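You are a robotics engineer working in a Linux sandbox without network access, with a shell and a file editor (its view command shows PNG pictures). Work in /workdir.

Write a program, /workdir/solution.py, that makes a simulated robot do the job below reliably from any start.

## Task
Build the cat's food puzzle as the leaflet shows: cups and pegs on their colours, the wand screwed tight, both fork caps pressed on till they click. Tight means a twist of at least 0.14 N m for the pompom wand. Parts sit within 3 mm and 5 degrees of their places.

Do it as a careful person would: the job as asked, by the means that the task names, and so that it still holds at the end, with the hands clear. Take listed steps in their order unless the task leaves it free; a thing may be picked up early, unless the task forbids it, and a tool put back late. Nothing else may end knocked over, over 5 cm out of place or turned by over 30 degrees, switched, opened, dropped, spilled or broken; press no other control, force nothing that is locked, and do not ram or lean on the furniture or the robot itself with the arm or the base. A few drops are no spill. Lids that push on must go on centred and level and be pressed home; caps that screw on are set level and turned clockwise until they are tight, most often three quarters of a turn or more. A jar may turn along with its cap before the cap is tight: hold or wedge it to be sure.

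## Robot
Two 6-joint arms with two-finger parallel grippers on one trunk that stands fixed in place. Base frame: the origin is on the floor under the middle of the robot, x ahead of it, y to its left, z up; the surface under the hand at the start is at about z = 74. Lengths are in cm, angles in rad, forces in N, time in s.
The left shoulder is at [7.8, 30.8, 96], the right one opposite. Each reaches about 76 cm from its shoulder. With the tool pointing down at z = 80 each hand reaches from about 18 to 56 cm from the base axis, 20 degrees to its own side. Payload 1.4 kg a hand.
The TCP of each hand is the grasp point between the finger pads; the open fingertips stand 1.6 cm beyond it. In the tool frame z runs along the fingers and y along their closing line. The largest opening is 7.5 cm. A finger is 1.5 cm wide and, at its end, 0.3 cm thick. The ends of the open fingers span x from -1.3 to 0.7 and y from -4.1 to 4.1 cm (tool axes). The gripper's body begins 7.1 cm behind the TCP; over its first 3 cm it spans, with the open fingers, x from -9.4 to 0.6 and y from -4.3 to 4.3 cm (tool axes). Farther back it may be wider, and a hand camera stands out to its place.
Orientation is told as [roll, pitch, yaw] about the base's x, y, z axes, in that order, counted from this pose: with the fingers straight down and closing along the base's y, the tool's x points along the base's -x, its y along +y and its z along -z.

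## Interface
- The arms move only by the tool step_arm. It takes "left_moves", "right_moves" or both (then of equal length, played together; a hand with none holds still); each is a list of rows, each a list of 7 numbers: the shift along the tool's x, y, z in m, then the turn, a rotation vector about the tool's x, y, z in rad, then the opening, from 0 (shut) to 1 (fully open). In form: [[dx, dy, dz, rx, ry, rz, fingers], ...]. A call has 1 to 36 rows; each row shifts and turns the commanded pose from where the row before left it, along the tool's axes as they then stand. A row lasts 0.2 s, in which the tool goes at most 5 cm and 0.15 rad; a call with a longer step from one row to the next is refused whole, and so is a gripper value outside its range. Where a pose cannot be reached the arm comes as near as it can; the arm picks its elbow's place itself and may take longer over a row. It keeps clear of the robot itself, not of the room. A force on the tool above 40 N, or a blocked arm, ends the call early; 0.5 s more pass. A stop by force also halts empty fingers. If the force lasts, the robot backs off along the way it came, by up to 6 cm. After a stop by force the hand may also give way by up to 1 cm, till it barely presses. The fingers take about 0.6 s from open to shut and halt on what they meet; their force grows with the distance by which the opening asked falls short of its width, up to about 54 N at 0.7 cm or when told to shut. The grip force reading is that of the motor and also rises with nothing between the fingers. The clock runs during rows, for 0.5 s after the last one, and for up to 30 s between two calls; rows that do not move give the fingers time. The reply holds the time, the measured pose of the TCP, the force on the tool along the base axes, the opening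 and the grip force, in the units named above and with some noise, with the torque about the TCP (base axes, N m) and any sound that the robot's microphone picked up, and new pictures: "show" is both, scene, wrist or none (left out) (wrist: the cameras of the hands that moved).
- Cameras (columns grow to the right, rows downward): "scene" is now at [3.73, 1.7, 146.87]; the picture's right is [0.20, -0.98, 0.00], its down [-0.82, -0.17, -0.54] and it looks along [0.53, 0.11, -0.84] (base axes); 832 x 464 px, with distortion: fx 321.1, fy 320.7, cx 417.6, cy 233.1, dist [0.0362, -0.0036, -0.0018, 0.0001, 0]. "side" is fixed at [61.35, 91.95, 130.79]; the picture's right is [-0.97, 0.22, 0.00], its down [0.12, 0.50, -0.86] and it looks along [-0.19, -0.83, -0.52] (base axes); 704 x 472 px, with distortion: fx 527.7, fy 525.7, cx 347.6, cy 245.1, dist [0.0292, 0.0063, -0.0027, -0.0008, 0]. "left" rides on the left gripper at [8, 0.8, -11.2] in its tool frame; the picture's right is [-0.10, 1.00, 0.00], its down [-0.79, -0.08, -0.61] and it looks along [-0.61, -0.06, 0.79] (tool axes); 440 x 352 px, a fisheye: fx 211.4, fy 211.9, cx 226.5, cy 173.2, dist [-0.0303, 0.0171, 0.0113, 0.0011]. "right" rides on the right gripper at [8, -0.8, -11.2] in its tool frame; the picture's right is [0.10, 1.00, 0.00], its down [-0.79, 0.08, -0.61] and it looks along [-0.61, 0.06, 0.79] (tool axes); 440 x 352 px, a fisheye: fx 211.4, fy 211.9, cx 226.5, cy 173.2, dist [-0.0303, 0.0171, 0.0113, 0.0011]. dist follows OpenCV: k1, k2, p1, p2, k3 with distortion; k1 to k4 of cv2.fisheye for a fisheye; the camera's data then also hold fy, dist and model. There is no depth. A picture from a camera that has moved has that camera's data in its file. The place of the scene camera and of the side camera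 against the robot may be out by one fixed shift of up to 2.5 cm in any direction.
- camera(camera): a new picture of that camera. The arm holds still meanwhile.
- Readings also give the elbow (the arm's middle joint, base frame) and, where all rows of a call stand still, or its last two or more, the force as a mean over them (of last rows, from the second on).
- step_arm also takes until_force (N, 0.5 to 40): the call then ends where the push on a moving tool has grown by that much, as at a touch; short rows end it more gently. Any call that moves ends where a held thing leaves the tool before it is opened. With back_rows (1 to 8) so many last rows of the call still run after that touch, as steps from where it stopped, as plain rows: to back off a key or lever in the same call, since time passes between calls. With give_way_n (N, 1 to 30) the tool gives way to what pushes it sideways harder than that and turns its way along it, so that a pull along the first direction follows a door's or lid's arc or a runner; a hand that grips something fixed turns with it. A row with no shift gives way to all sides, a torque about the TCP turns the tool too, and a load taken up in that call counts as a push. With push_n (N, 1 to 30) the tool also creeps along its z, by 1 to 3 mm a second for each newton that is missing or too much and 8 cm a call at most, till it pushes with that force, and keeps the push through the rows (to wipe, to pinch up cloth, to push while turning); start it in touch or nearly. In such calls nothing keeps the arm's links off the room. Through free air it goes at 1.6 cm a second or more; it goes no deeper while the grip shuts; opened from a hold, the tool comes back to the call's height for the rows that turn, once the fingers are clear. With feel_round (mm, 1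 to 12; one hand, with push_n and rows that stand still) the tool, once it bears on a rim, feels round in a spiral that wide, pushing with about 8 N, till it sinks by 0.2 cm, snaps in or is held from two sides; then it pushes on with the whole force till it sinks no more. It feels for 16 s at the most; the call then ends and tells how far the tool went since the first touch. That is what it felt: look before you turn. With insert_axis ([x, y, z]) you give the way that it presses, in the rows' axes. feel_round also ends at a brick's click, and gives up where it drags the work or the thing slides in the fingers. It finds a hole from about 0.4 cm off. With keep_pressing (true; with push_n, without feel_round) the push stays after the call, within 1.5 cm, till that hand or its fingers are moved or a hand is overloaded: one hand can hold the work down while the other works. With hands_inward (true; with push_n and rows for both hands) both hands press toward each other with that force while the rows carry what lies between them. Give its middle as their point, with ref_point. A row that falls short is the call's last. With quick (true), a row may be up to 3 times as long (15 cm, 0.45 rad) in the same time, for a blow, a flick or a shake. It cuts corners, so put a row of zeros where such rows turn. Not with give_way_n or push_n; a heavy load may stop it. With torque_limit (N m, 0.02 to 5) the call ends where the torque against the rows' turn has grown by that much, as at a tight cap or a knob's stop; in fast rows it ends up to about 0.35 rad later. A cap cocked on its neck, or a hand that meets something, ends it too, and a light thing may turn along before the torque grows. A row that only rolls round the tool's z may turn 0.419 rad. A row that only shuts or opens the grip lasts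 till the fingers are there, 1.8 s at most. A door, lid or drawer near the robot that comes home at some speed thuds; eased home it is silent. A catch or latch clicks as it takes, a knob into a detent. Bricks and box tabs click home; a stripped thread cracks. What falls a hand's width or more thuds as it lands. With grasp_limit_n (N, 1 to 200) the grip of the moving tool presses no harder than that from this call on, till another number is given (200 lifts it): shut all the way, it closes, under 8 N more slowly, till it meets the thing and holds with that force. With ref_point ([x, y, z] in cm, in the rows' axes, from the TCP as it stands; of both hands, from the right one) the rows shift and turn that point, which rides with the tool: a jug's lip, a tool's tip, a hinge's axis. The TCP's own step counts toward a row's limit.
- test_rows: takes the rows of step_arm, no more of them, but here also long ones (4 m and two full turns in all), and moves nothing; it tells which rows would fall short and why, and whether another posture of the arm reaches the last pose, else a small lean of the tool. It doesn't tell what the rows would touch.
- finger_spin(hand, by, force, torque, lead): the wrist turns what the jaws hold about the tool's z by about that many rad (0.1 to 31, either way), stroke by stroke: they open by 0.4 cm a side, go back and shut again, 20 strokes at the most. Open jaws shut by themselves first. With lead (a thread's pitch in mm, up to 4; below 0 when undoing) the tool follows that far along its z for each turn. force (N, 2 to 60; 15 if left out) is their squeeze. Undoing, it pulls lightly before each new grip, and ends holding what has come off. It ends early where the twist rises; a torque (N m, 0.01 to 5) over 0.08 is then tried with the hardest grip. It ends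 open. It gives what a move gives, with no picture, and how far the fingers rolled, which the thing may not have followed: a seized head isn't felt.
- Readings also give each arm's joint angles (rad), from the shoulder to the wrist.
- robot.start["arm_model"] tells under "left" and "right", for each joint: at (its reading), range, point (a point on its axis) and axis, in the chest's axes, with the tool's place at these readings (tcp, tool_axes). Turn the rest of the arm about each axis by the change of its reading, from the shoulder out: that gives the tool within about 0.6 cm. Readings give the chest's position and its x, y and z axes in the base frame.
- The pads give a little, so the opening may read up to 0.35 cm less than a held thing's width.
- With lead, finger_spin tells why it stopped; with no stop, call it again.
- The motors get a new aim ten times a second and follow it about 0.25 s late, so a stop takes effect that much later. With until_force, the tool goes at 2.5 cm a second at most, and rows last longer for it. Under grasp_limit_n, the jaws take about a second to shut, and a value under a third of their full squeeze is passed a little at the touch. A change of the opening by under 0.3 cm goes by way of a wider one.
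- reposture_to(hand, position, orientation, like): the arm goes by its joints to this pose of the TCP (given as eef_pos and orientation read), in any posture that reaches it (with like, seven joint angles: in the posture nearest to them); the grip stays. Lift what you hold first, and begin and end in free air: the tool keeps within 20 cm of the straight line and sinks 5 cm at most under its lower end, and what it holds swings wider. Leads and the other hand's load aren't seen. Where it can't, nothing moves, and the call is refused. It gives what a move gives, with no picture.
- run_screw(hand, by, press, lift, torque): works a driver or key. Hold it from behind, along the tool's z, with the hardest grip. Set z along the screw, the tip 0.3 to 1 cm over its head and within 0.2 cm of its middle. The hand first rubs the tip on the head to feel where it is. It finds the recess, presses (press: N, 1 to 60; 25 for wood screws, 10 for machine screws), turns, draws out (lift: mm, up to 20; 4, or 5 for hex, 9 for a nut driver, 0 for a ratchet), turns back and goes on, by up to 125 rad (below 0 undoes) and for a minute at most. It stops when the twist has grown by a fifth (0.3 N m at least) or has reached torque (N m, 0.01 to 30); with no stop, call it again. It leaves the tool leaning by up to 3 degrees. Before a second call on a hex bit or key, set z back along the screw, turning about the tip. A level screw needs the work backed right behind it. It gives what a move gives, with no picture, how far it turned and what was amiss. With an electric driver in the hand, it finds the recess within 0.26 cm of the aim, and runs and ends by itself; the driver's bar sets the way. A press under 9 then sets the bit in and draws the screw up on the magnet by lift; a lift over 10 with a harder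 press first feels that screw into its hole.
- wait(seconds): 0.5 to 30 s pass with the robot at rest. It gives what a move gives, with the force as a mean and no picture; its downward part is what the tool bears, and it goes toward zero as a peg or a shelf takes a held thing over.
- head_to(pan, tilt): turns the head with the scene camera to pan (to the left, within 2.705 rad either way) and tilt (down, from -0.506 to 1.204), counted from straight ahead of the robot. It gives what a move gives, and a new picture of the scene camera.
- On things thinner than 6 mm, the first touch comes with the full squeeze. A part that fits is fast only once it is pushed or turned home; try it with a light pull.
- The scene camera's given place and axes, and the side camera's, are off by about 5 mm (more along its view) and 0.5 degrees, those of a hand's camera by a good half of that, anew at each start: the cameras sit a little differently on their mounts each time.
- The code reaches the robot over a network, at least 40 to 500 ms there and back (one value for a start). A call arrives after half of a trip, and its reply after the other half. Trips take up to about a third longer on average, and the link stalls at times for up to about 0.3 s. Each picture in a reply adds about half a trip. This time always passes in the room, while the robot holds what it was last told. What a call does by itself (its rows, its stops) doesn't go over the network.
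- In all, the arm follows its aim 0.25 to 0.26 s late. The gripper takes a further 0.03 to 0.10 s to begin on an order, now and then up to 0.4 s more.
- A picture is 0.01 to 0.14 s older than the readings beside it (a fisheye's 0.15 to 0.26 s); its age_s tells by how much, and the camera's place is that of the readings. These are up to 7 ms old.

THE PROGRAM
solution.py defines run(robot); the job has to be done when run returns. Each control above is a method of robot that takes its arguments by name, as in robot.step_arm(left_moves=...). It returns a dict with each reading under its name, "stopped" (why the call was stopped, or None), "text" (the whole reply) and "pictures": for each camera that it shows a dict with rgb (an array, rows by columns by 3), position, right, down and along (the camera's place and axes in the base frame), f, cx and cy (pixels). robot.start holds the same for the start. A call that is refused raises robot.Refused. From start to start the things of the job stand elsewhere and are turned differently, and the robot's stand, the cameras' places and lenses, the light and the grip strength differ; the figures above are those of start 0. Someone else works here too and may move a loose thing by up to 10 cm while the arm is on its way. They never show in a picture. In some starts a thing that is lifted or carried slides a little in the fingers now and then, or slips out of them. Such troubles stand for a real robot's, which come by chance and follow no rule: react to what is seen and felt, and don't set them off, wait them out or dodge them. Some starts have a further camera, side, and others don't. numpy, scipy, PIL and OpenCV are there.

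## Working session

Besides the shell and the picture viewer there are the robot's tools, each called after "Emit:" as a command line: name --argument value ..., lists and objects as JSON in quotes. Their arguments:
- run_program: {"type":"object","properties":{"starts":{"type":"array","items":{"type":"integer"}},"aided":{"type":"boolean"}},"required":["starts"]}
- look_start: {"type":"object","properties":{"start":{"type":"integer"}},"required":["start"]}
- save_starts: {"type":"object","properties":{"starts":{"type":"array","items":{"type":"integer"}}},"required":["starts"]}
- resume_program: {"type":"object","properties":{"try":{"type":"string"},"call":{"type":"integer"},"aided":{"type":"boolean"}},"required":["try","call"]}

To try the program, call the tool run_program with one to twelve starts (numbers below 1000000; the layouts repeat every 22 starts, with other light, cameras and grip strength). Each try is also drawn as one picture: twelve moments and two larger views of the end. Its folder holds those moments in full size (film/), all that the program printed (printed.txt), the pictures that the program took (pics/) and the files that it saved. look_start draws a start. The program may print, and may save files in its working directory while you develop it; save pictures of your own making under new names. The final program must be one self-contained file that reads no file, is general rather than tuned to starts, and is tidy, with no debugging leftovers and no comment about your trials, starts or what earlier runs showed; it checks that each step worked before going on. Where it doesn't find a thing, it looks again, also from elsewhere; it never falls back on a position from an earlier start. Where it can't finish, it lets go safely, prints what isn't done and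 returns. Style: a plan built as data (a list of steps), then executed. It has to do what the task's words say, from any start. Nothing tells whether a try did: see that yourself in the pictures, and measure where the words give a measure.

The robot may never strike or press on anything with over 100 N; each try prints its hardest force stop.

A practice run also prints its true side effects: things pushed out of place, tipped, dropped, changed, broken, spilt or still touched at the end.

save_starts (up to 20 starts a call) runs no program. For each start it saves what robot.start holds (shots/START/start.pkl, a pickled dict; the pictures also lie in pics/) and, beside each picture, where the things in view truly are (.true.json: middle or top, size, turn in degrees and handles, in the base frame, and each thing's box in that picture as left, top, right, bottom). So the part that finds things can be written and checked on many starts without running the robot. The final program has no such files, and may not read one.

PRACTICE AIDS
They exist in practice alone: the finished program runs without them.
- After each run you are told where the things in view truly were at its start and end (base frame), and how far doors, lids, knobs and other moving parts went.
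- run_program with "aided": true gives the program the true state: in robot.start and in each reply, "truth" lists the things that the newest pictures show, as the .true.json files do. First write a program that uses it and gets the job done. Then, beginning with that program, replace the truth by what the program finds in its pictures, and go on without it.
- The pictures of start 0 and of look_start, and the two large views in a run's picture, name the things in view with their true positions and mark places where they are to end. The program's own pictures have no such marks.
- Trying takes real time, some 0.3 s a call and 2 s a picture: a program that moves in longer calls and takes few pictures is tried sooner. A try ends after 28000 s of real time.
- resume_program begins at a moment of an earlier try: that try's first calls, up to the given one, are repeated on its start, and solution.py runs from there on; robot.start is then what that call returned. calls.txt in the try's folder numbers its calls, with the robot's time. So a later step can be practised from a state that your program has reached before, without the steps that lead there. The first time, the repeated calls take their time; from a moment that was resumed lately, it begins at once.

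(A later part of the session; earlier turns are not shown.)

```bash
cd /workdir && cat src/f_plan.py
```

```text
# ----------------------------------------------------------------------------- grasps and routes

TIP, OPEN, LET_GO, WATCHING = 1.6, 7.5, 0.9, 1.0
LENS, LENS_TILT = np.array([8.0, 0.0, -11.1]), 0.66
SLENDER = ("wand", "fork", "fence", "short peg", "tall peg")


@functools.cache
def hand_balls(side, width):
    """The hand as balls (x, y, z, radius) in the tool's frame."""
    balls = []
    for z in np.arange(TIP - 0.1, -5.3, -0.5):
        thick = np.interp(-z, (-1.6, 0.5, 2.5, 4.4, 5.3), (0.3, 0.6, 1.3, 2.1, 2.9))
        back = np.interp(-z, (-1.6, 0.5, 2.5, 4.4, 5.3), (-0.6, -2.2, -3.8, -6.2, -7.4))
        r = min(0.3, thick / 4)
        balls += [(x, s * (width / 2 + y), z, r) for x in np.linspace(back + r, 0.65 - r, round(1.8 - 1.3 * back))
                  for y in (r, thick - r) for s in (-1, 1)]
    for z, half in ((-5.8, max(4.3, width / 2 + 3)), (-6.7, max(4.3, width / 2 + 3)), (-7.8, 4.3), (-9.4, 4.3)):
        balls += [(x, y, z, 0.5) for x in np.linspace(-8.9, 0.15, 11) for y in np.linspace(0.5 - half, half - 0.5, 10)
                  if z > -6 or abs(y) > half - 0.6 or abs(x + 4.4) > 4.4]
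    balls += [(-4.4, 0, z, 3.5) for z in (-11, -13.5, -16, -19)] + [(x, 0, -19.5, 4.0) for x in (-7.5, -10)]
    balls += [(x, 0.1 * x * SIDE[side], -12.5, 1.1) for x in (0, 1.7, 3.4, 5.1, 6.5)]
    camera = pose(ry(-LENS_TILT), (8.8, 0.8 * SIDE[side], -12.2))
    balls += [(*apply(camera, corner), 0.75) for corner in itertools.product((-0.7, 0.7), repeat=3)]
    return np.array(balls, float)


def placed(balls, T):
    return np.c_[apply(T, balls[:, :3]), balls[:, 3]]


def least_gaps(balls, poses, things, floor=TABLE):
    """For each of many poses, the least gap that some balls have there."""
    if not len(poses):
        return np.zeros(0)
    middles = balls[:, :3] @ poses[:, :3, :3].transpose(0, 2, 1) + poses[:, None, :3, 3]
    return gaps(np.c_[middles.reshape(-1, 3), np.tile(balls[:, 3], len(poses))], things, floor=floor).reshape(len(poses), -1).min(1)


def arm_balls(side, T):
    _, elbow, wrist = forward(side, joints(side, T)[0])
    return np.array([(*(wrist + (elbow - wrist) * t), 4.5) for t in np.linspace(0, 1, 7)])


def gaps(balls, things, most=2.5, floor=TABLE):
    """Each ball's least gap to the things or the floor."""
    least = np.minimum(most, balls[:, 2] - balls[:, 3] - floor)
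    low, high = (balls[:, :3] - balls[:, 3:]).min(0), (balls[:, :3] + balls[:, 3:]).max(0)
    for thing in things:
        middle, within = thing.middle, thing.shape.radius + thing.berth + most
        if norm(middle - np.clip(middle, low, high)) < within:
            near = np.flatnonzero(np.linalg.norm(balls[:, :3] - middle, axis=1) - balls[:, 3] < within)
            if len(near):
                gap = thing.shape.distance(apply(inv(thing.T), balls[near, :3])) - balls[near, 3] - thing.berth
                least[near] = np.minimum(least[near], gap)
    return least


def clearance(balls, things, most=2.5, floor=TABLE):
    return gaps(balls, things, most, floor).min()


def in_sight(points):
    """Whether points, given in the tool's frame, show well in the hand's camera, beside the fingers when these are nearly shut."""
    rays = unit(points - LENS)
    across, down, ahead = (rays @ ry(-LENS_TILT))[:, [1, 0, 2]].T
    return (abs(across) < 0.9 * ahead) & (abs(down) < 0.65 * ahead) & ((down > 0.2 * ahead) | (abs(across) > 0.42 * ahead - 0.5 * down))


@functools.cache
def watching_poses():
    """Poses of the tool from which its camera has the origin in sight, from all round."""
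    poses = []
    for slope, far, aside, tilt, roll in np.random.default_rng(0).uniform((0.3, 14, -1.1, -0.2, -0.6), (1.25, 40, 1.1, 1.5, 0.6), (2200, 5)):
        R = tool_axes(aside, tilt) @ rz(roll)
        T = pose(R, -far * ry(slope)[:, 0] - R @ LENS)
        if in_sight(inv(T)[None, :3, 3])[0]:
            poses.append(T)
    return np.array([at(0, 0, 0, bearing * DEG) @ T for bearing in range(0, 360, 20) for T in poses])


@dataclass(eq=False)
class Grasp:
    """The tool's pose in a part's frame, the width that it holds, how much wider it opens, and what speaks against it.

    across is the part's direction that the shutting fingers bring into line with theirs. They may end narrower than the width by slack."""
    G: np.ndarray
    width: float
    play: float
    cost: float = 0.0
    across: np.ndarray = None
    slack: float = 0.85


def fan(yaw, point, width, play, cost=0.0, tilts=(-30, -15, 0, 10, 20, 30, 37, 44, 50, 55, 60), back=0.5, spin=0, skew=0):
    """Grasps round one closing line. The point lies between the pads, by back nearer to their ends than the TCP."""
    across = rx(np.clip(spin, -30, 30) * DEG) @ tool_axes(yaw * DEG)[:, 1]
    return [Grasp(pose(rx(spin * DEG) @ tool_axes((yaw + skew) * DEG, t * DEG), point) @ at(0, 0, -back), width, play, cost, across)
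            for t in tilts]


def grasps_for(kind):
    """The grasps for a part that stands upright."""
    def at_tips(point, width, play, back):
        return fan(0, point, width, play, 1.2 + 8 * (back - 1.1), (44, 50, 54, 57, 60, 63, 66), back)

    if kind == "wand":
        return fan(0, (0, 0, 11.5), 2.7, 1.8, tilts=(0, 10, 20, 30, 37, 44, 50, 55, 60), back=0.1)
    if kind == "fork":
        return fan(90, (0, 0, 4.7), 1.0, 1.6, 1.3) + fan(0, (0, 0, 5.4), 3.6, 1.4) + fan(0, (0, 0, 6.6), 3.6, 1.2, 0.6)
    if kind == "fence":
        return [g for y in (0, -2.2, 2.2) for g in fan(90, (0, y, 2.9), 0.6, 1.4, 0.3 * abs(y))]
    if kind == "cup":
        return fan(0, (0, 0, 2.7), 4.1, 1.2) + at_tips((0, 0, 2.6), 4.1, 1.2, 1.1)
    if kind == "lid":
        return fan(0, (0, 0, 2.5), 1.6, 1.5) + at_tips((0, 0, 2.7), 1.6, 1.5, 1.1)
    if kind == "cap":
        askew = [g for skew in (-25, 0, 25) for g in fan(90, (0, -1.1, 1.1), 1.6, 2.4, 2.0, (44, 50, 54), 1.0, skew=skew)]
        return fan(0, (0, 0, 1.7), 4.2, 1.2) + fan(90, (0, 0, 1.4), 1.6, 1.4, 0.3) + askew
    if kind == "drum":
        tilts = (-15, 0, 15, 30, 40, 48, 55)
        level = [g for x in (0, -2.6) for g in fan(0, (x, 0, 0), 4.9, 1.6, 0.3 * abs(x), tilts)]
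        return level + [g for x in (0, -2.6) for spin in (-37, -30, 30, 37)
                        for g in fan(0, (x, 0, 0), 4.5, 1.2, 0.3 * abs(x) + 0.1 * abs(spin) - 2.5, tilts, 1.3, spin)]
    z = 3.3 if kind == "short peg" else 5.2
    return fan(0, (0, 0, z), 1.6, 1.4, back=0.2) + [g for back in (1.1, 1.35) for g in at_tips((0, 0, z + 0.6), 1.6, 1.6, back)]


def rescues_for(kind):
    """The further grasps for a part that has fallen."""
    def sideways(z, width, below, cost=0.5):
        """For a part that lies: the fingertips end so far below its middle."""
        outs = [(s * t, s * (TIP * math.sin(t * DEG) + 0.6 * abs(math.cos(t * DEG)) - below))
                for t in (45, 52, 60, 75, 90, 105, 120, 135) for s in (-1, 1)]
        return [g for t, out in outs for g in fan(0, (-out, 0, z), width, 1.4, cost, (t,), 0)]

    def tipped(grasps, turn):
        M = turned(np.eye(4), np.array(turn) * DEG, SHAPES[kind].middle)
        return [Grasp(M @ g.G, g.width, g.play, g.cost + 0.3, M[:3, :3] @ g.across) for g in grasps]

    if kind == "wand":
        return sideways(4.5, 0.82, 1.0) + sideways(7.5, 0.82, 1.0, 1.0)
    if kind == "fork":
        return sideways(2.0, 3.6, 0.3) + sideways(4.7, 3.6, 0.3) + tipped(sideways(2.0, 1.0, 1.3) + sideways(4.5, 1.0, 1.3), (0, 0, 90))
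    if kind == "fence":
        edgewise = [g for z in (-0.6, 2.2, 5.0) for g in sideways(z, 4.0, 0.15)]
        return tipped(edgewise, (90, 0, 0)) + tipped(grasps_for(kind), (0, 180, 0))
    if kind == "cup":
        return sideways(2.2, 4.1, 0.9) + sideways(0.8, 4.1, 0.9) + tipped(grasps_for(kind), (0, 180, 0))
    if kind == "lid":
        return fan(0, (0, 0, 0.87), 4.5, 1.4, 0.5, range(60, 301, 15), 0.7)
    if kind == "cap":
        flat = fan(0, (0, 0, 1.7), 4.2, 1.2) + fan(90, (0, 0, 1.4), 1.6, 1.4, 0.3)
        return [g for turn in (90, 180, 270) for g in tipped(flat, (0, turn, 0))] + tipped(sideways(0.75, 1.6, 0.0), (0, 0, 90))
    if kind == "drum":
        return []
    height = SHAPES[kind].corners[:, 2].max()
    return sideways(height - 1.2, 1.6, 0.6) + sideways(1.8, 1.6, 0.6) + tipped(fan(0, (0, 0, height - 1.9), 1.6, 1.4), (0, 180, 0))


KINDS = [kind for kind in SHAPES if kind not in ("board", "holder", "leaflet")]
GRASPS = {kind: grasps_for(kind) for kind in KINDS}
RESCUES = {kind: rescues_for(kind) for kind in KINDS}


def way_out(tool):
    """The steepest direction in which open fingers can leave a part without brushing it."""
    return unit(UP - tool[:3, 1] * tool[2, 1])


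@dataclass(eq=False)
class Seat:
    """A place for a part: its pose on the carrier (none: in the room) and how far it sinks on its way in.

    via holds the shifts and turns, in the seat's own frame, that the part goes through besides; it comes in at the first."""
    local: np.ndarray
    carrier: Thing = None
    depth: float = 0.0
    cost: float = 0.0
    via: tuple = ()

    @property
    def T(self):
        return self.local if self.carrier is None else self.carrier.T @ self.local

    def entry(self, turn):
        return self.T @ self.via[0] @ turn if self.via else raised(self.T @ turn, self.depth + 0.35)


FEET = {"fork": (0.5, 1.8), "fence": (0.3, 4.2), "cap": (0.56, 1.87), "cup": 2.05, "lid": 1.75, "short peg": 0.46, "tall peg": 0.46}


@dataclass
class Hook:
    """A way into a seat with one corner of the part's foot ahead, in the seat's frame.

    The part is tilted for that corner to be lowest, lands short of the seat's wall and is drawn along pull."""
    corner: np.ndarray
    tilt: np.ndarray
    pull: np.ndarray
    short: np.ndarray

    @staticmethod
    def of(kind, direction, lean=1.0):
        half, d = np.r_[np.broadcast_to(FEET[kind], 2), 1], np.r_[direction, 0.0]
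        pull = -d if kind == "cap" else d
        return Hook(half * d, np.cross(UP, lean * np.minimum(0.22 / half, 11 * DEG) * d), pull, np.minimum(0.7 * half, 0.4) * pull)

    def at(self, corner, lean=1.0):
        """The part's pose with its corner at a point."""
        return shifted(turned(np.eye(4), lean * self.tilt, self.corner), corner - self.corner)

    def poses(self, depth):
        """The poses before it lands and after it has been drawn."""
        return self.at(self.corner - self.short + (depth + 0.3) * UP), self.at(self.corner + 0.1 * self.pull + (depth - 0.25) * UP)


def symmetries(kind, T):
    """The turns that leave a part at this pose as good as it is."""
    if kind in ROUND:
        return np.array([at(0, 0, 0, k * 10 * DEG) for k in range(36)])
    spins = range(-70, 71, 7) if kind == "drum" and T[2, 3] > TABLE + 6 else (0,)
    return np.array([pose(rz(yaw) @ rx(spin * DEG)) for yaw in (0, math.pi) for spin in spins])


class Choice:
    """The ways in which one hand can hold a part at one seat with given grasps. Obstacles are looked at only on demand."""

    def __init__(self, world, side, kind, seat, grasps, things):
        self.side, self.kind, self.grasps, self.things = side, kind, grasps, things
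        self.offsets, self.play = world.errors(side)[:6], LET_GO if seat.depth else OPEN
        self.surface = seat.T[2, 3] + seat.depth if seat.depth else 0.0
        self.variants = seat.T @ symmetries(kind, seat.T)
        self.tools = self.variants[None] @ np.array([g.G for g in grasps])[:, None]
        self.via = [seat.T @ M @ inv(seat.T) for M in seat.via]
        self.strain = self.strains(np.eye(4))
        self.hindrance = np.full(self.strain.shape, np.nan)

    def strains(self, move, caution=0.0):
        """How awkward each way is for the arm if the seat is first moved like this. With caution, the very end of its reach counts for more."""
        tools = move @ self.tools
        spare = np.min([room(self.side, move @ M @ self.tools, self.offsets) for M in [np.eye(4), at(0, 0, 4.5)] + self.via], 0)
        lean, slant = np.arccos(np.clip(-tools[..., 2, 2], -1, 1)), abs(tools[..., 2, 1])
        askew = joints(self.side, tools)[0][..., 4:] - (math.pi / 2, 0)
        blind = np.maximum(0, self.surface + 4.5 - (tools @ (*LENS, 1))[..., 2])
        strain = 4 * np.exp(-np.maximum(spare, 0) / 1.2) + 0.6 * lean**2 + 0.1 * np.sum(askew**2, -1) + slant + 0.4 * blind
        return np.where((spare > 0.1) & (slant < 0.9), strain + caution * np.exp(-np.maximum(spare, 0) / 0.6), np.inf)

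    def bounds(self):
        return (self.strain + np.nan_to_num(self.hindrance, posinf=np.inf)).min(1)

    def best(self, extra=0.0, strain=None):
        """The least cost, given an extra cost for each grasp, with the indices of its grasp and its variant."""
        strain = (self.strain if strain is None else strain) + np.reshape(extra, (-1, 1))
        while True:
            costs = strain + np.nan_to_num(self.hindrance, posinf=np.inf)
            g, s = np.unravel_index(costs.argmin(), costs.shape)
            if np.isinf(costs[g, s]) or not np.isnan(self.hindrance[g, s]):
                return costs[g, s], g, s
            grasp, tool = self.grasps[g], self.tools[g, s]
            hand = placed(hand_balls(self.side, round(grasp.width + min(grasp.play, self.play), 1)), tool)
            shut = placed(hand_balls(self.side, round(grasp.width, 1)), tool)
            if np.isfinite(self.strain[g, s]):
                hand = np.vstack([hand, arm_balls(self.side, tool)])
            swept = [hand + (*h * way_out(tool), 0) for h in (0, 1.5, 3.5, 6)] + [placed(shut, M) for M in self.via]
            gap = clearance(np.vstack(swept), self.things, 1.2)
            self.hindrance[g, s] = 3 * math.exp(-gap / 0.3) if gap > 0.08 else np.inf

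    def ranked(self, extra):
        """The cost and the indices of each grasp's best way, the cheapest first."""
        extra = np.array(extra, float)
        while np.isfinite((found := self.best(extra))[0]):
            yield found
            extra[found[1]] = np.inf

    def variant(self, g):
        return self.variants[self.best(np.where(np.arange(len(self.grasps)) == g, 0, np.inf))[2]]


def is_free(world, seat, part):
    """Whether a part has room at a seat."""
    corners = apply(seat.T, part.shape.corners)
    others = [p for p in world.parts if p is not part and p.T is not None]
    loose = [p for p in others if p.carrier is None and not upright(p.T)]
    return all(norm((p.T - seat.T)[:3, 3]) > 1.0 for p in others) and clearance(np.c_[corners, np.zeros(len(corners))], loose, floor=0) > 0


def free_spots(world, part):
    """Free places on the table, well apart, each with the room that is left round a part there."""
    spots = np.array([(x, y, TABLE + 1) for x in range(27, 62, 3) for y in range(-42, 52, 3)], float)
    rooms = np.min([t.shape.distance(apply(inv(t.T), spots)) for t in world.things(without=[part])], 0) - min(part.shape.radius, 5.5)
    taken = []
    for i in np.argsort(abs(spots[:, 1]) - 5 * np.minimum(rooms, 4)):
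        if rooms[i] > 1.5 and all(norm(spots[i, :2] - p) > 8 for p, _ in taken) and len(taken) < 16:
< truncated lines 295-303 >
...HOLES.values() for p in holes]
    if part.kind in ("fork", "fence"):
        seats += [Seat(at(*p, SUNK), world.board, 1.2, 1.0) for p in (FORK_SLOTS if part.kind == "fork" else FENCE_SLOTS)]
    topples, yaws = part.kind in SLENDER, (0,) if part.kind in ROUND else range(0, 180, 30)
    return [seat for seat in seats if is_free(world, seat, part)] + [
        Seat(standing(part.kind, *spot, yaw * DEG), cost=1.0 + 4 * topples + 3 / free) for spot, free in free_spots(world, part) for yaw in yaws]


@functools.cache
def meeting_poses(side):
    """Poses in which a hand may hold out a part for the other."""
    samples = np.random.default_rng(0).uniform((28, -10, 87, -0.6, 0, -2), (48, 10, 100, 2.0, 1.9, 2), (2500, 6))
    poses = np.array([pose(tool_axes(-SIDE[side] * yaw, tilt) @ rz(roll), (x, y, z)) for x, y, z, yaw, tilt, roll in samples])
    return poses[np.minimum(room(side, poses, np.zeros(6)), room(side, poses @ at(0, 0, -5), np.zeros(6))) > 3]


@dataclass
class Meeting:
    """A hand-over: the part's pose, the grasp of the hand that takes it with the turn that it refers to, and where the part goes next."""
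    T: np.ndarray
    grasp: Grasp
    turn: np.ndarray
    seat: Seat


def place_to_meet(world, part, side, hold, tool, width):
    """Where one hand can hold out a part for the other to take it with the tool at this pose on it: the cost and the part's pose."""
    other, things = OTHER[side], world.obstacles(without=[part])
    givers = meeting_poses(side)
    takers = givers @ inv(hold.G) @ tool
    spare = np.min([room(other, takers @ at(0, 0, -back), world.errors(other)[:6]) for back in (0, 6)], 0)
    apart = np.linalg.norm(((givers - takers) @ (-4.4, 0, -24, 1))[:, :2], axis=1)
    costs = 3 * np.exp(-spare / 3) + 0.04 * (givers[:, 2, 3] - 87) + 3 * np.exp(-(apart - 14) / 5)
    for i in np.argsort(np.where(spare > 1.5, costs, np.inf))[:min(12, np.sum(spare > 1.5))]:
        giver = np.r_[placed(hand_balls(side, round(hold.width + 1.5, 1)), givers[i]), arm_balls(side, givers[i])]
        taker = np.r_[placed(hand_balls(other, round(width, 1)), takers[i]), arm_balls(other, takers[i])]
        limbs = [whole_arm(s, T, width)[-2:] for s, T in ((other, takers[i]), (side, givers[i]))]
        if clearance(np.r_[giver, taker], things, 3.5) > 3 and min(clearance(giver, limbs[0]), clearance(taker, limbs[1])) > 0.5:
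            return costs[i], givers[i] @ inv(hold.G)
    return np.inf, None


def best_meeting(world, part, side, holds, seats):
    """The cheapest hand-over from a hand with one of the holds, each a cost and a grasp, on the way to one of the seats.

    Returns the cost, the hold's grasp and the meeting."""
    other, grasps, things, best = OTHER[side], GRASPS[part.kind], world.obstacles(without=[part]), (np.inf, None, None)
    takes = [(cost + seat.cost, grasps[g], seat) for seat in seats
             for cost, g, _ in itertools.islice(Choice(world, other, part.kind, seat, grasps, things).ranked([g.cost for g in grasps]), 14)]
    takes = {grasp: (cost, grasp, seat) for cost, grasp, seat in sorted(takes, key=lambda entry: -entry[0])}.values()
    for (first, hold), (second, grasp, seat) in sorted(itertools.product(holds, takes), key=lambda pair: pair[0][0] + pair[1][0]):
        if first + second + 0.8 > best[0]:
            break
        width = grasp.width + grasp.play + 0.6
        giver = whole_hand(hold.G, hold.width, 0.0)
        leaving = [t for back in (0, 2.5) for t in whole_hand(hold.G @ at(0, 0, -back), hold.width + 1.2, 0.0)]
        for turn in symmetries(part.kind, np.eye(4))[::3 if part.kind in ROUND else 1]:
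            tool = turn @ grasp.G
            gap = clearance(placed(hand_balls(other, round(grasp.width, 1)), tool), leaving, 1.2, -np.inf)
            if gap > 0.25:
                coming = np.vstack([placed(hand_balls(other, round(width, 1)), tool @ at(0, 0, -back)) for back in (0, 2.5, 5)])
                gap = min(gap, clearance(coming, giver, 1.2, -np.inf))
            if gap > 0.25 and first + second + 3 * math.exp(-gap / 0.4) < best[0]:
                cost, T = place_to_meet(world, part, side, hold, tool, width)
                best = min(best, (first + second + 3 * math.exp(-gap / 0.4) + cost, hold, Meeting(T, grasp, turn, seat)), key=lambda entry: entry[0])
    return best


@dataclass
class Leg:
    """One carry: the hand, its grasp, the turn of the part's frame that the grasp refers to, where the part goes and whether it changes hands.

    Without a seat, the part is just laid on a free part of the table."""
    side: str
    grasp: Grasp
    turn: np.ndarray
    seat: Seat
    handed: bool = False


def grasps_of(part):
    return GRASPS[part.kind] + ([] if upright(part.T) else RESCUES[part.kind])


def route_by_hand_over(world, part, goal, shunned):
    """The cheapest way to bring a part to its seat, or else to a resting place, with a change of hands: its cost and its leg."""
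    grasps, things, holds, best = grasps_of(part), world.obstacles(without=[part]), {}, (np.inf, [])
    for side in SIDE:
        choice = Choice(world, side, part.kind, Seat(part.T), grasps, things)
        ways = itertools.islice(choice.ranked([g.cost + 2 * shunned.count((side, g)) for g in grasps]), 14)
        holds[side] = {grasps[g]: (cost, inv(part.T) @ choice.variants[s]) for cost, g, s in ways}
    for fee, seats in ((4.0, lambda: [goal]), (7.0, lambda: [] if upright(part.T) else resting_places(world, part)[:24])):
        for side in SIDE:
            if holds[side] and fee + 2 < best[0]:
                cost, grasp, meeting = best_meeting(world, part, side, [(c, g) for g, (c, _) in holds[side].items()], seats())
                if fee + cost < best[0]:
                    best = (fee + cost, [Leg(side, grasp, holds[side][grasp][1], meeting.seat, True)])
    return best


def route(world, part, goal, shunned=(), carries=(1, 2, 3)):
    """The cheapest way to bring a part to its seat in so many carries: its cost and its legs."""
    grasps, things = grasps_of(part), world.obstacles(without=[part])
    seats, choices = [Seat(part.T), goal], []
    penalty = np.array([[g.cost + 2 * shunned.count((side, g)) for g in grasps] for side in SIDE]).ravel()
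    best = (np.inf, [])
    for count in carries:
        if best[0] < 3.0 * count - 1:
            break
        if count > 1 and len(seats) == 2:
            seats += resting_places(world, part)
        choices += [[Choice(world, side, part.kind, seat, grasps, things) for side in SIDE] for seat in seats[len(choices):]]
        table = np.array([np.concatenate([c.bounds() for c in pair]) for pair in choices])
        stay = np.array([np.inf, np.inf] + [seat.cost for seat in seats[2:]])
        while True:
            first, last = (table + table[0] + penalty).min(1) + stay, (table + table[1] + penalty).min(1) + stay
            if count == 1:
                stops = []
            elif count == 2:
                stops = [np.argmin(first + last - np.where(np.isinf(stay), 0, stay))]
            else:
                a, b = np.argsort(first)[:30], np.argsort(last)[:30]
                middle = (table[a, None] + table[b] + penalty).min(2)
                i, j = np.unravel_index((first[a, None] + last[b] + middle).argmin(), middle.shape)
                stops = [a[i], b[j]]
            path, total, legs, before = [0, *stops, 1], stay[stops].sum(), [], table.copy()
            for start, end in zip(path, path[1:]):
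                costs = before[start] + before[end] + penalty
                total += costs.min()
                hand, g = divmod(costs.argmin(), len(grasps))
                for node in (end, start):
                    variant = choices[node][hand].variant(g)
                    table[node, costs.argmin()] = choices[node][hand].bounds()[g]
                legs.append(Leg(list(SIDE)[hand], grasps[g], inv(seats[start].T) @ variant, seats[end]))
            if total >= best[0]:
                break
            if np.array_equal(table, before):
                best = (total, legs)
                break
    return best


@functools.cache
def filling(kind):
    """Points that fill a part, those of them that lie along its core, and the directions in which it lies flat between the pads."""
    solids, corners = SHAPES[kind].solids, SHAPES[kind].corners
    points = np.random.default_rng(0).uniform(corners.min(0), corners.max(0), (20000, 3))
    depths = -np.array([solid.distance(points) for solid in solids])
    core = (depths > np.maximum(0.22, 0.72 * depths.max(1, keepdims=True))).any(0)
    flats = np.array([turn[:3, :3] @ g.across for turn in symmetries(kind, np.eye(4)) for g in GRASPS[kind] + RESCUES[kind]])
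    return points[depths.max(0) > 0][:1500], points[core], np.unique(flats.round(3), axis=0)


def makeshift_route(world, part, goal, shunned):
    """Any grasp, however askew, with which a part can be taken to where it is easier to get at: its cost and its leg."""
    things, (points, core, flats) = world.obstacles(without=[part]), filling(part.kind)
    dice, best, n = np.random.default_rng(len(shunned)), (np.inf, []), 30000
    for side in SIDE:
        aside, lean, roll, x, z = dice.uniform((-1, -0.4, -1, -0.5, 0.1), (1, 1.25, 1, 0.1, 1.2), (n, 5)).T
        yaw = math.atan2(*(part.middle - arm_base(side))[1::-1]) + 2 * aside**3
        tools, held = np.tile(np.eye(4), (n, 1, 1)), apply(part.T, core[dice.integers(len(core), size=n)])
        tools[:, :3, :3] = Rotation.from_euler("ZYZ", np.c_[yaw, -lean, 2 * roll**3]).as_matrix() @ DOWN
        tools[:, :3, 3] = held - x[:, None] * tools[:, :3, 0] - z[:, None] * tools[:, :3, 2]
        spare = np.min([room(side, at(0, 0, lift) @ tools, world.errors(side)[:6]) for lift in (0, 4.5)], 0)
        along = abs(tools[:, :3, 1] @ part.T[:3, :3] @ flats.T)
        skew, slant = np.arccos(np.clip(along.max(1), 0, 1)), abs(tools[:, 2, 1])
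        costs = (skew / (35 * DEG)) ** 2 + 0.3 * np.linalg.norm(held - part.middle, axis=1) + 2 * np.exp(-abs(spare) / 0.5) + z**2 + slant
        order = np.argsort(costs)[((spare > 0.1) & (skew < 60 * DEG) & (slant < 0.7))[np.argsort(costs)]]
        hand = hand_balls(side, 2.5)
        order = order[least_gaps(np.r_[hand[:10], hand[10::50], hand[-8:]], tools[order], things) > -0.1]
        for i in order[:500]:
            if costs[i] > best[0]:
                break
            local = apply(inv(tools[i]) @ part.T, points)
            between_pads = local[(local[:, 2] < TIP + 0.3) & (local[:, 0] < 0.9) & (local[:, 0] > 0.85 * local[:, 2] - 2.2), 1]
            width, tool = round(np.ptp(between_pads) + 0.1, 1), tools[i] @ at(0, (between_pads.max() + between_pads.min()) / 2, 0)
            hand = np.vstack([placed(hand_balls(side, round(width + 1.0, 1)), tool), arm_balls(side, tool)])
            gap = clearance(np.vstack([hand + (*h * way_out(tool), 0) for h in (0, 1.5, 3.5, 6)]), things + [part], 1.0)
            if gap > 0.08 and width < OPEN - 1.0:
                grasp = Grasp(inv(part.T) @ tool, width, 1.0, across=flats[along[i].argmax()], slack=width)
                best = min(best, (costs[i] + 3 * math.exp(-gap / 0.3), [Leg(side, grasp, np.eye(4), goal if upright(part.T) else None)]), key=lambda entry: entry[0])
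    return 12.0 + best[0], best[1]


# ----------------------------------------------------------------------------- where the board should lie

BOARD_GYRATION = 10.5
PINCHES = [Seat(at(u, -9.6, BOARD_TOP + 0.15, math.pi)) for u, _ in CUP_WELLS.values()]
PINCH_GRASPS = [Grasp(pose(tool_axes(0, t * DEG)) @ at(0, 0, -0.5), 1.8, 1.8) for t in (0, 10, 20, 30)]


def dragged(T, point, shift, steps=8):
    """The poses that a sliding board goes through when one of its points is pulled straight by shift."""
    way = [T]
    for _ in range(steps):
        lever, d = way[-1][:3, :3] @ point * (1, 1, 0), np.r_[shift / steps, 0]
        turn = np.cross(lever, d) / (BOARD_GYRATION**2 + lever @ lever)
        way.append(shifted(turned(way[-1], turn, apply(way[-1], point)), d))
    return way


def sweeps_clear(world, way):
    """Whether the board can slide through these poses without meeting anything."""
    board = world.board
    others = [t for t in world.obstacles(without=[board]) if t.carrier is not board]
    corners = np.concatenate([apply(t.T, s.points[::3]) for t in others for s in t.shape.solids])
    corners = corners[corners[:, 2] < TABLE + BOARD_TOP] * (1, 1, 0) + (0, 0, TABLE - 1)
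    gaps = [np.max(abs(apply(inv(T), corners)[:, :2]) - (16, 10.5), 1) for T in way]
    edges = np.concatenate([apply(T, board.shape.corners) for T in way])
    return edges[:, 0].min() > 20 and np.all(np.array(gaps) > np.minimum(gaps[0] - 0.15, np.linspace(0.8, 1.8, len(way))[:, None]))


def best_drag(world, jobs):
    """How to drag the board so that the jobs, each a part's kind with its alternative seats, get easier.

    Returns the hand, the tool's pose in the board's frame and the board's way, or nothing if it had best stay."""
    board, things, rows = world.board, [world.board, TRUNK] + [part for part in world.parts if part.fitted], []
    for kind, seats in jobs:
        grasps, sources = GRASPS[kind], [Seat(p.T) for p in world.parts if p.kind == kind and p.T is not None and not p.fitted]
        fetch = np.full((len(SIDE), len(grasps)), 99.0)
        for source in sources:
            fetch = np.minimum(fetch, [Choice(world, side, kind, source, grasps, [TRUNK]).bounds() for side in SIDE])
        extra = np.minimum(fetch - fetch.min(), 4.0 if kind in ("fence", "wand") else 1.0)
        rows.append([(Choice(world, side, kind, seat, grasps, things), e + [g.cost for g in grasps]) for side, e in zip(SIDE, extra) for seat in seats])
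        things = things + [Thing(kind, SHAPES[kind], "wood", seats[0].T)]

    def burden(T):
        move = T @ inv(board.T)
        return sum(min(15, *(choice.best(extra, choice.strains(move, 9.0))[0] for choice, extra in row)) ** 1.3 for row in rows)

    options = [(burden(board.T) - 2.5, None)]
    for pinch in PINCHES:
        for length, direction in itertools.product((2, 3.5, 5, 7.5, 10, 13), circle(1, 12)):
            way = dragged(board.T, pinch.local[:3, 3], length * direction)
            if sweeps_clear(world, way):
                moved = between(board.T, way[-1])
                options.append((burden(way[-1]) + 0.3 * norm(moved[3:]) + 0.05 * abs(moved[2]) / DEG, (pinch, way)))
    for _, drag in sorted(options, key=lambda entry: entry[0]):
        if drag is None:
            break
        pinch, way = drag
        via = [inv(board.T @ pinch.local) @ T @ pinch.local for T in way[2::2]]
        seat, near = Seat(pinch.local, board, via=via), world.obstacles(without=[board])
        choices = [Choice(world, side, "board", seat, PINCH_GRASPS, near) for side in SIDE]
        (cost, g, s), choice = min(((c.best(), c) for c in choices), key=lambda entry: entry[0][0])
        if cost < 3.5:
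            return choice.side, inv(board.T) @ choice.tools[g, s], way
```

```bash
cd /workdir && cat src/j_main.py
```

```text
# ----------------------------------------------------------------------------- the plan


@dataclass(eq=False)
class Place:
    """Where a part belongs on the board, how deep it goes in there, and the ways it may come in."""
    kind: str
    local: np.ndarray
    depth: float
    ways: tuple = ((),)
    colour: str = None

    def seats(self, board):
        return [Seat(self.local, board, self.depth, via=way) for way in self.ways]

    def takes(self, part):
        return part.kind == self.kind and self.colour in (None, part.colour)


@dataclass
class Step:
    """One step of the leaflet, with the skill that fastens its parts and the steps that it builds on."""
    name: str
    fasten: object
    places: list
    needs: tuple = ()


PLAN = [
    Step("wand", screw_on, [Place("wand", at(*STUD, BOARD_TOP), 0.7, [WAND_WAY])]),
    Step("forks", press_in, [Place("fork", at(*p, SUNK), 1.2) for p in FORK_SLOTS[::-1]]),
    Step("drum", press_in, [Place("drum", at(*np.mean(FORK_SLOTS, 0), SUNK + 5.95), 1.9)], ("forks",)),
    Step("caps", clip_on, [Place("cap", at(*p, SUNK + 7.4 - CAP_SINKS), CAP_SINKS, [hook.poses(CAP_SINKS) for hook in cap_hooks(outward)])
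                           for p, outward in zip(FORK_SLOTS, (-1, 1))], ("drum",)),
    Step("pegs", press_in, [Place(kind, at(*p, SUNK), 1.2)
                            for kind, colour in (("short peg", "green"), ("tall peg", "orange")) for p in PEG_HOLES[colour]]),
    Step("fences", press_in, [Place("fence", at(*p, SUNK), 1.2) for p in FENCE_SLOTS]),
    Step("cups", press_in, [Place("cup", at(*p, SUNK), 1.2, colour=colour) for colour, p in CUP_WELLS.items()]),
    Step("lids", press_in, [Place("lid", at(*p, SUNK + 2.3), 0.7) for p in CUP_WELLS.values()], ("cups",)),
]


def open_places(world, step):
    return [place for place in step.places if all(part.fitted is not place for part in world.parts)]


def bring_board_near(cell):
    """Draws the board to where the arms can reach its open places, if it doesn't lie there."""
    world = cell.world
    jobs = [(place.kind, place.seats(world.board)) for step in PLAN for place in open_places(world, step) if place.kind != "lid"]
    for _ in range(3):
        drag = best_drag(world, jobs)
        if drag is None:
            break
        try:
            drag_board(cell, *drag)
        except Trouble as trouble:
            recover(cell, trouble)


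def cramp(world, place, others=()):
    """How hard it is to bring a part into a place, once some others are filled."""
    grasps, things = GRASPS[place.kind], [t for t in world.obstacles() if t.carrier is not None or t not in world.parts]
    things += [Thing(p.kind, SHAPES[p.kind], "wood", world.board.T @ p.local) for p in others if p is not place]
    return min(Choice(world, side, place.kind, seat, grasps, things).best([g.cost for g in grasps])[0]
               for side in SIDE for seat in place.seats(world.board))


def next_carry(cell, places):
    """Chooses a place, a part for it and the first leg of its way there. Places that others would hem in come first."""
    world, options = cell.world, [(np.inf, None, None, None)]
    planners = ((3.0, functools.partial(route, carries=(1,))), (6.5, route), (11.0, route_by_hand_over), (16.0, makeshift_route))
    for place in sorted((p for p in places if np.isfinite(cramp(world, p))), key=lambda p: -max(2.0, cramp(world, p, places))):
        pairs = [(part, seat) for part in world.parts if place.takes(part) and not part.fitted and part.T is not None
                 for seat in place.seats(world.board) if is_free(world, seat, part)]
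        for enough, planner in planners:
            for part, seat in pairs:
                cost, legs = planner(world, part, seat, cell.shunned)
                if legs:
                    options.append((cost, place, part, legs[0]))
            if min(cost for cost, *_ in options) < enough:
                return min(options, key=lambda entry: entry[0])[1:]
    return min(options, key=lambda entry: entry[0])[1:]


def destination(world, arm, seats):
    """The best of the seats for the part as it sits in the fingers, and the part's turn in it; nothing if none will do."""
    part, grasp, options = arm.held, Grasp(inv(arm.grip), arm.width, LET_GO), [(np.inf, None)]
    for seat in seats:
        choice = Choice(world, arm.side, part.kind, seat, [grasp], world.obstacles(without=[part]))
        cost, _, s = choice.best()
        options.append((cost + seat.cost, (seat, inv(seat.T) @ choice.variants[s])))
    return min(options, key=lambda entry: entry[0])[1]


def put_down(world, arm, seats):
    """Brings the held part to the best of the seats. In a place of the plan, it is fastened."""
    part, arm.planned, (seat, turn) = arm.held, arm.grip, destination(world, arm, seats)
    place, skill = next(((place, step.fasten) for step in PLAN for place in step.places
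                         if place.takes(part) and np.array_equal(place.local, seat.local)), (None, press_in if seat.depth else set_down))
    skill(arm, seat, turn)
    part.fitted = place
    let_go(world, arm, seat, turn)


def recover(cell, trouble, wanted=()):
    """Draws the hands back and takes stock."""
    print("trouble:", trouble)
    for part in cell.world.parts:
        if part.T is not None and part.carrier is None:
            part.put(raised(part.T, max(0.0, TABLE - apply(part.T, part.shape.corners)[:, 2].min())))
    if not isinstance(trouble, Changed):
        try:
            for arm in cell.arms.values():
                if clearance(arm.balls(arm.tool()), arm.obstacles()) < 1.0:
                    arm.rise(4)
            if not cell.loaded_arm():
                cell.review(wanted)
        except Trouble as more:
            print("trouble:", more)


def empty_hands(cell, wanted):
    """Puts down whatever a hand still holds, at last just anyhow."""
    for attempt in range(6):
        world, arm = cell.world, cell.loaded_arm()
        if arm is None:
            break
        try:
            seats = [seat for seat in resting_places(world, arm.held) if attempt < 2 or not seat.depth]
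            if attempt < 4 and destination(world, arm, seats):
                put_down(world, arm, seats)
            else:
                shed(world, arm)
            cell.review(wanted)
        except Trouble as trouble:
            recover(cell, trouble, wanted)


def carry(cell, part, leg, place):
    """Picks a part up and takes it one leg on its way to a place, minding how it slides in the fingers."""
    world, arm, handed = cell.world, cell.arms[leg.side], leg.handed
    pick(cell, part, leg)
    if leg.seat is None:
        shed(world, arm)
        return cell.review([part.kind])
    seats = place.seats(world.board) if leg.seat.local is place.local else [leg.seat]
    for _ in range(5):
        with contextlib.suppress(Changed):
            if not handed and not destination(world, arm, seats):
                spares = resting_places(world, part)
                handed = not destination(world, arm, spares)
                seats = spares
            if handed:
                seats, arm, handed = [hand_over(world, arm, seats)], arm.partner, False
            else:
                return put_down(world, arm, seats)


def carry_out(cell, step):
    """Brings the step's parts to their places, one carry after the other."""
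    world, mishaps, wanted = cell.world, 0, {place.kind for place in step.places}
    if any(cramp(world, place) > 5.5 for place in open_places(world, step)):
        bring_board_near(cell)
    for _ in range(4 + 5 * len(step.places)):
        empty_hands(cell, wanted)
        places = open_places(world, step)
        if not places or mishaps > 7 or cell.loaded_arm():
            break
        place, part, leg = next_carry(cell, places)
        try:
            if leg is None:
                mishaps += 3
                raise Trouble(f"no way to get at a part for the {step.name}")
            carry(cell, part, leg, place)
            if part.fitted:
                mishaps, cell.shunned = 0, []
        except Trouble as trouble:
            mishaps += 1
            if cell.loaded_arm():
                cell.shunned.append((leg.side, leg.grasp))
            recover(cell, trouble, wanted)
    empty_hands(cell, wanted)


def build(cell):
    """Takes the steps in their order, looks the work over, and makes good what is amiss."""
    for _ in range(2):
        for step in PLAN:
            if not any(open_places(cell.world, other) for other in PLAN if other.name in step.needs):
                carry_out(cell, step)
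        with contextlib.suppress(Trouble):
            cell.inspect()
        if all(part.fitted for part in cell.world.parts):
            break
        cell.shunned = []
        recover(cell, Trouble("not every part is in its place"), KINDS)


def run(robot):
    cell = Cell(robot)
    try:
        cell.survey()
        bring_board_near(cell)
        build(cell)
        cell.park()
    except (Trouble, robot.Refused) as trouble:
        print("giving up:", trouble)
    missing = [step.name for step in PLAN if open_places(cell.world, step)]
    print("not done: " + ", ".join(missing) if missing else "the puzzle is built")
```

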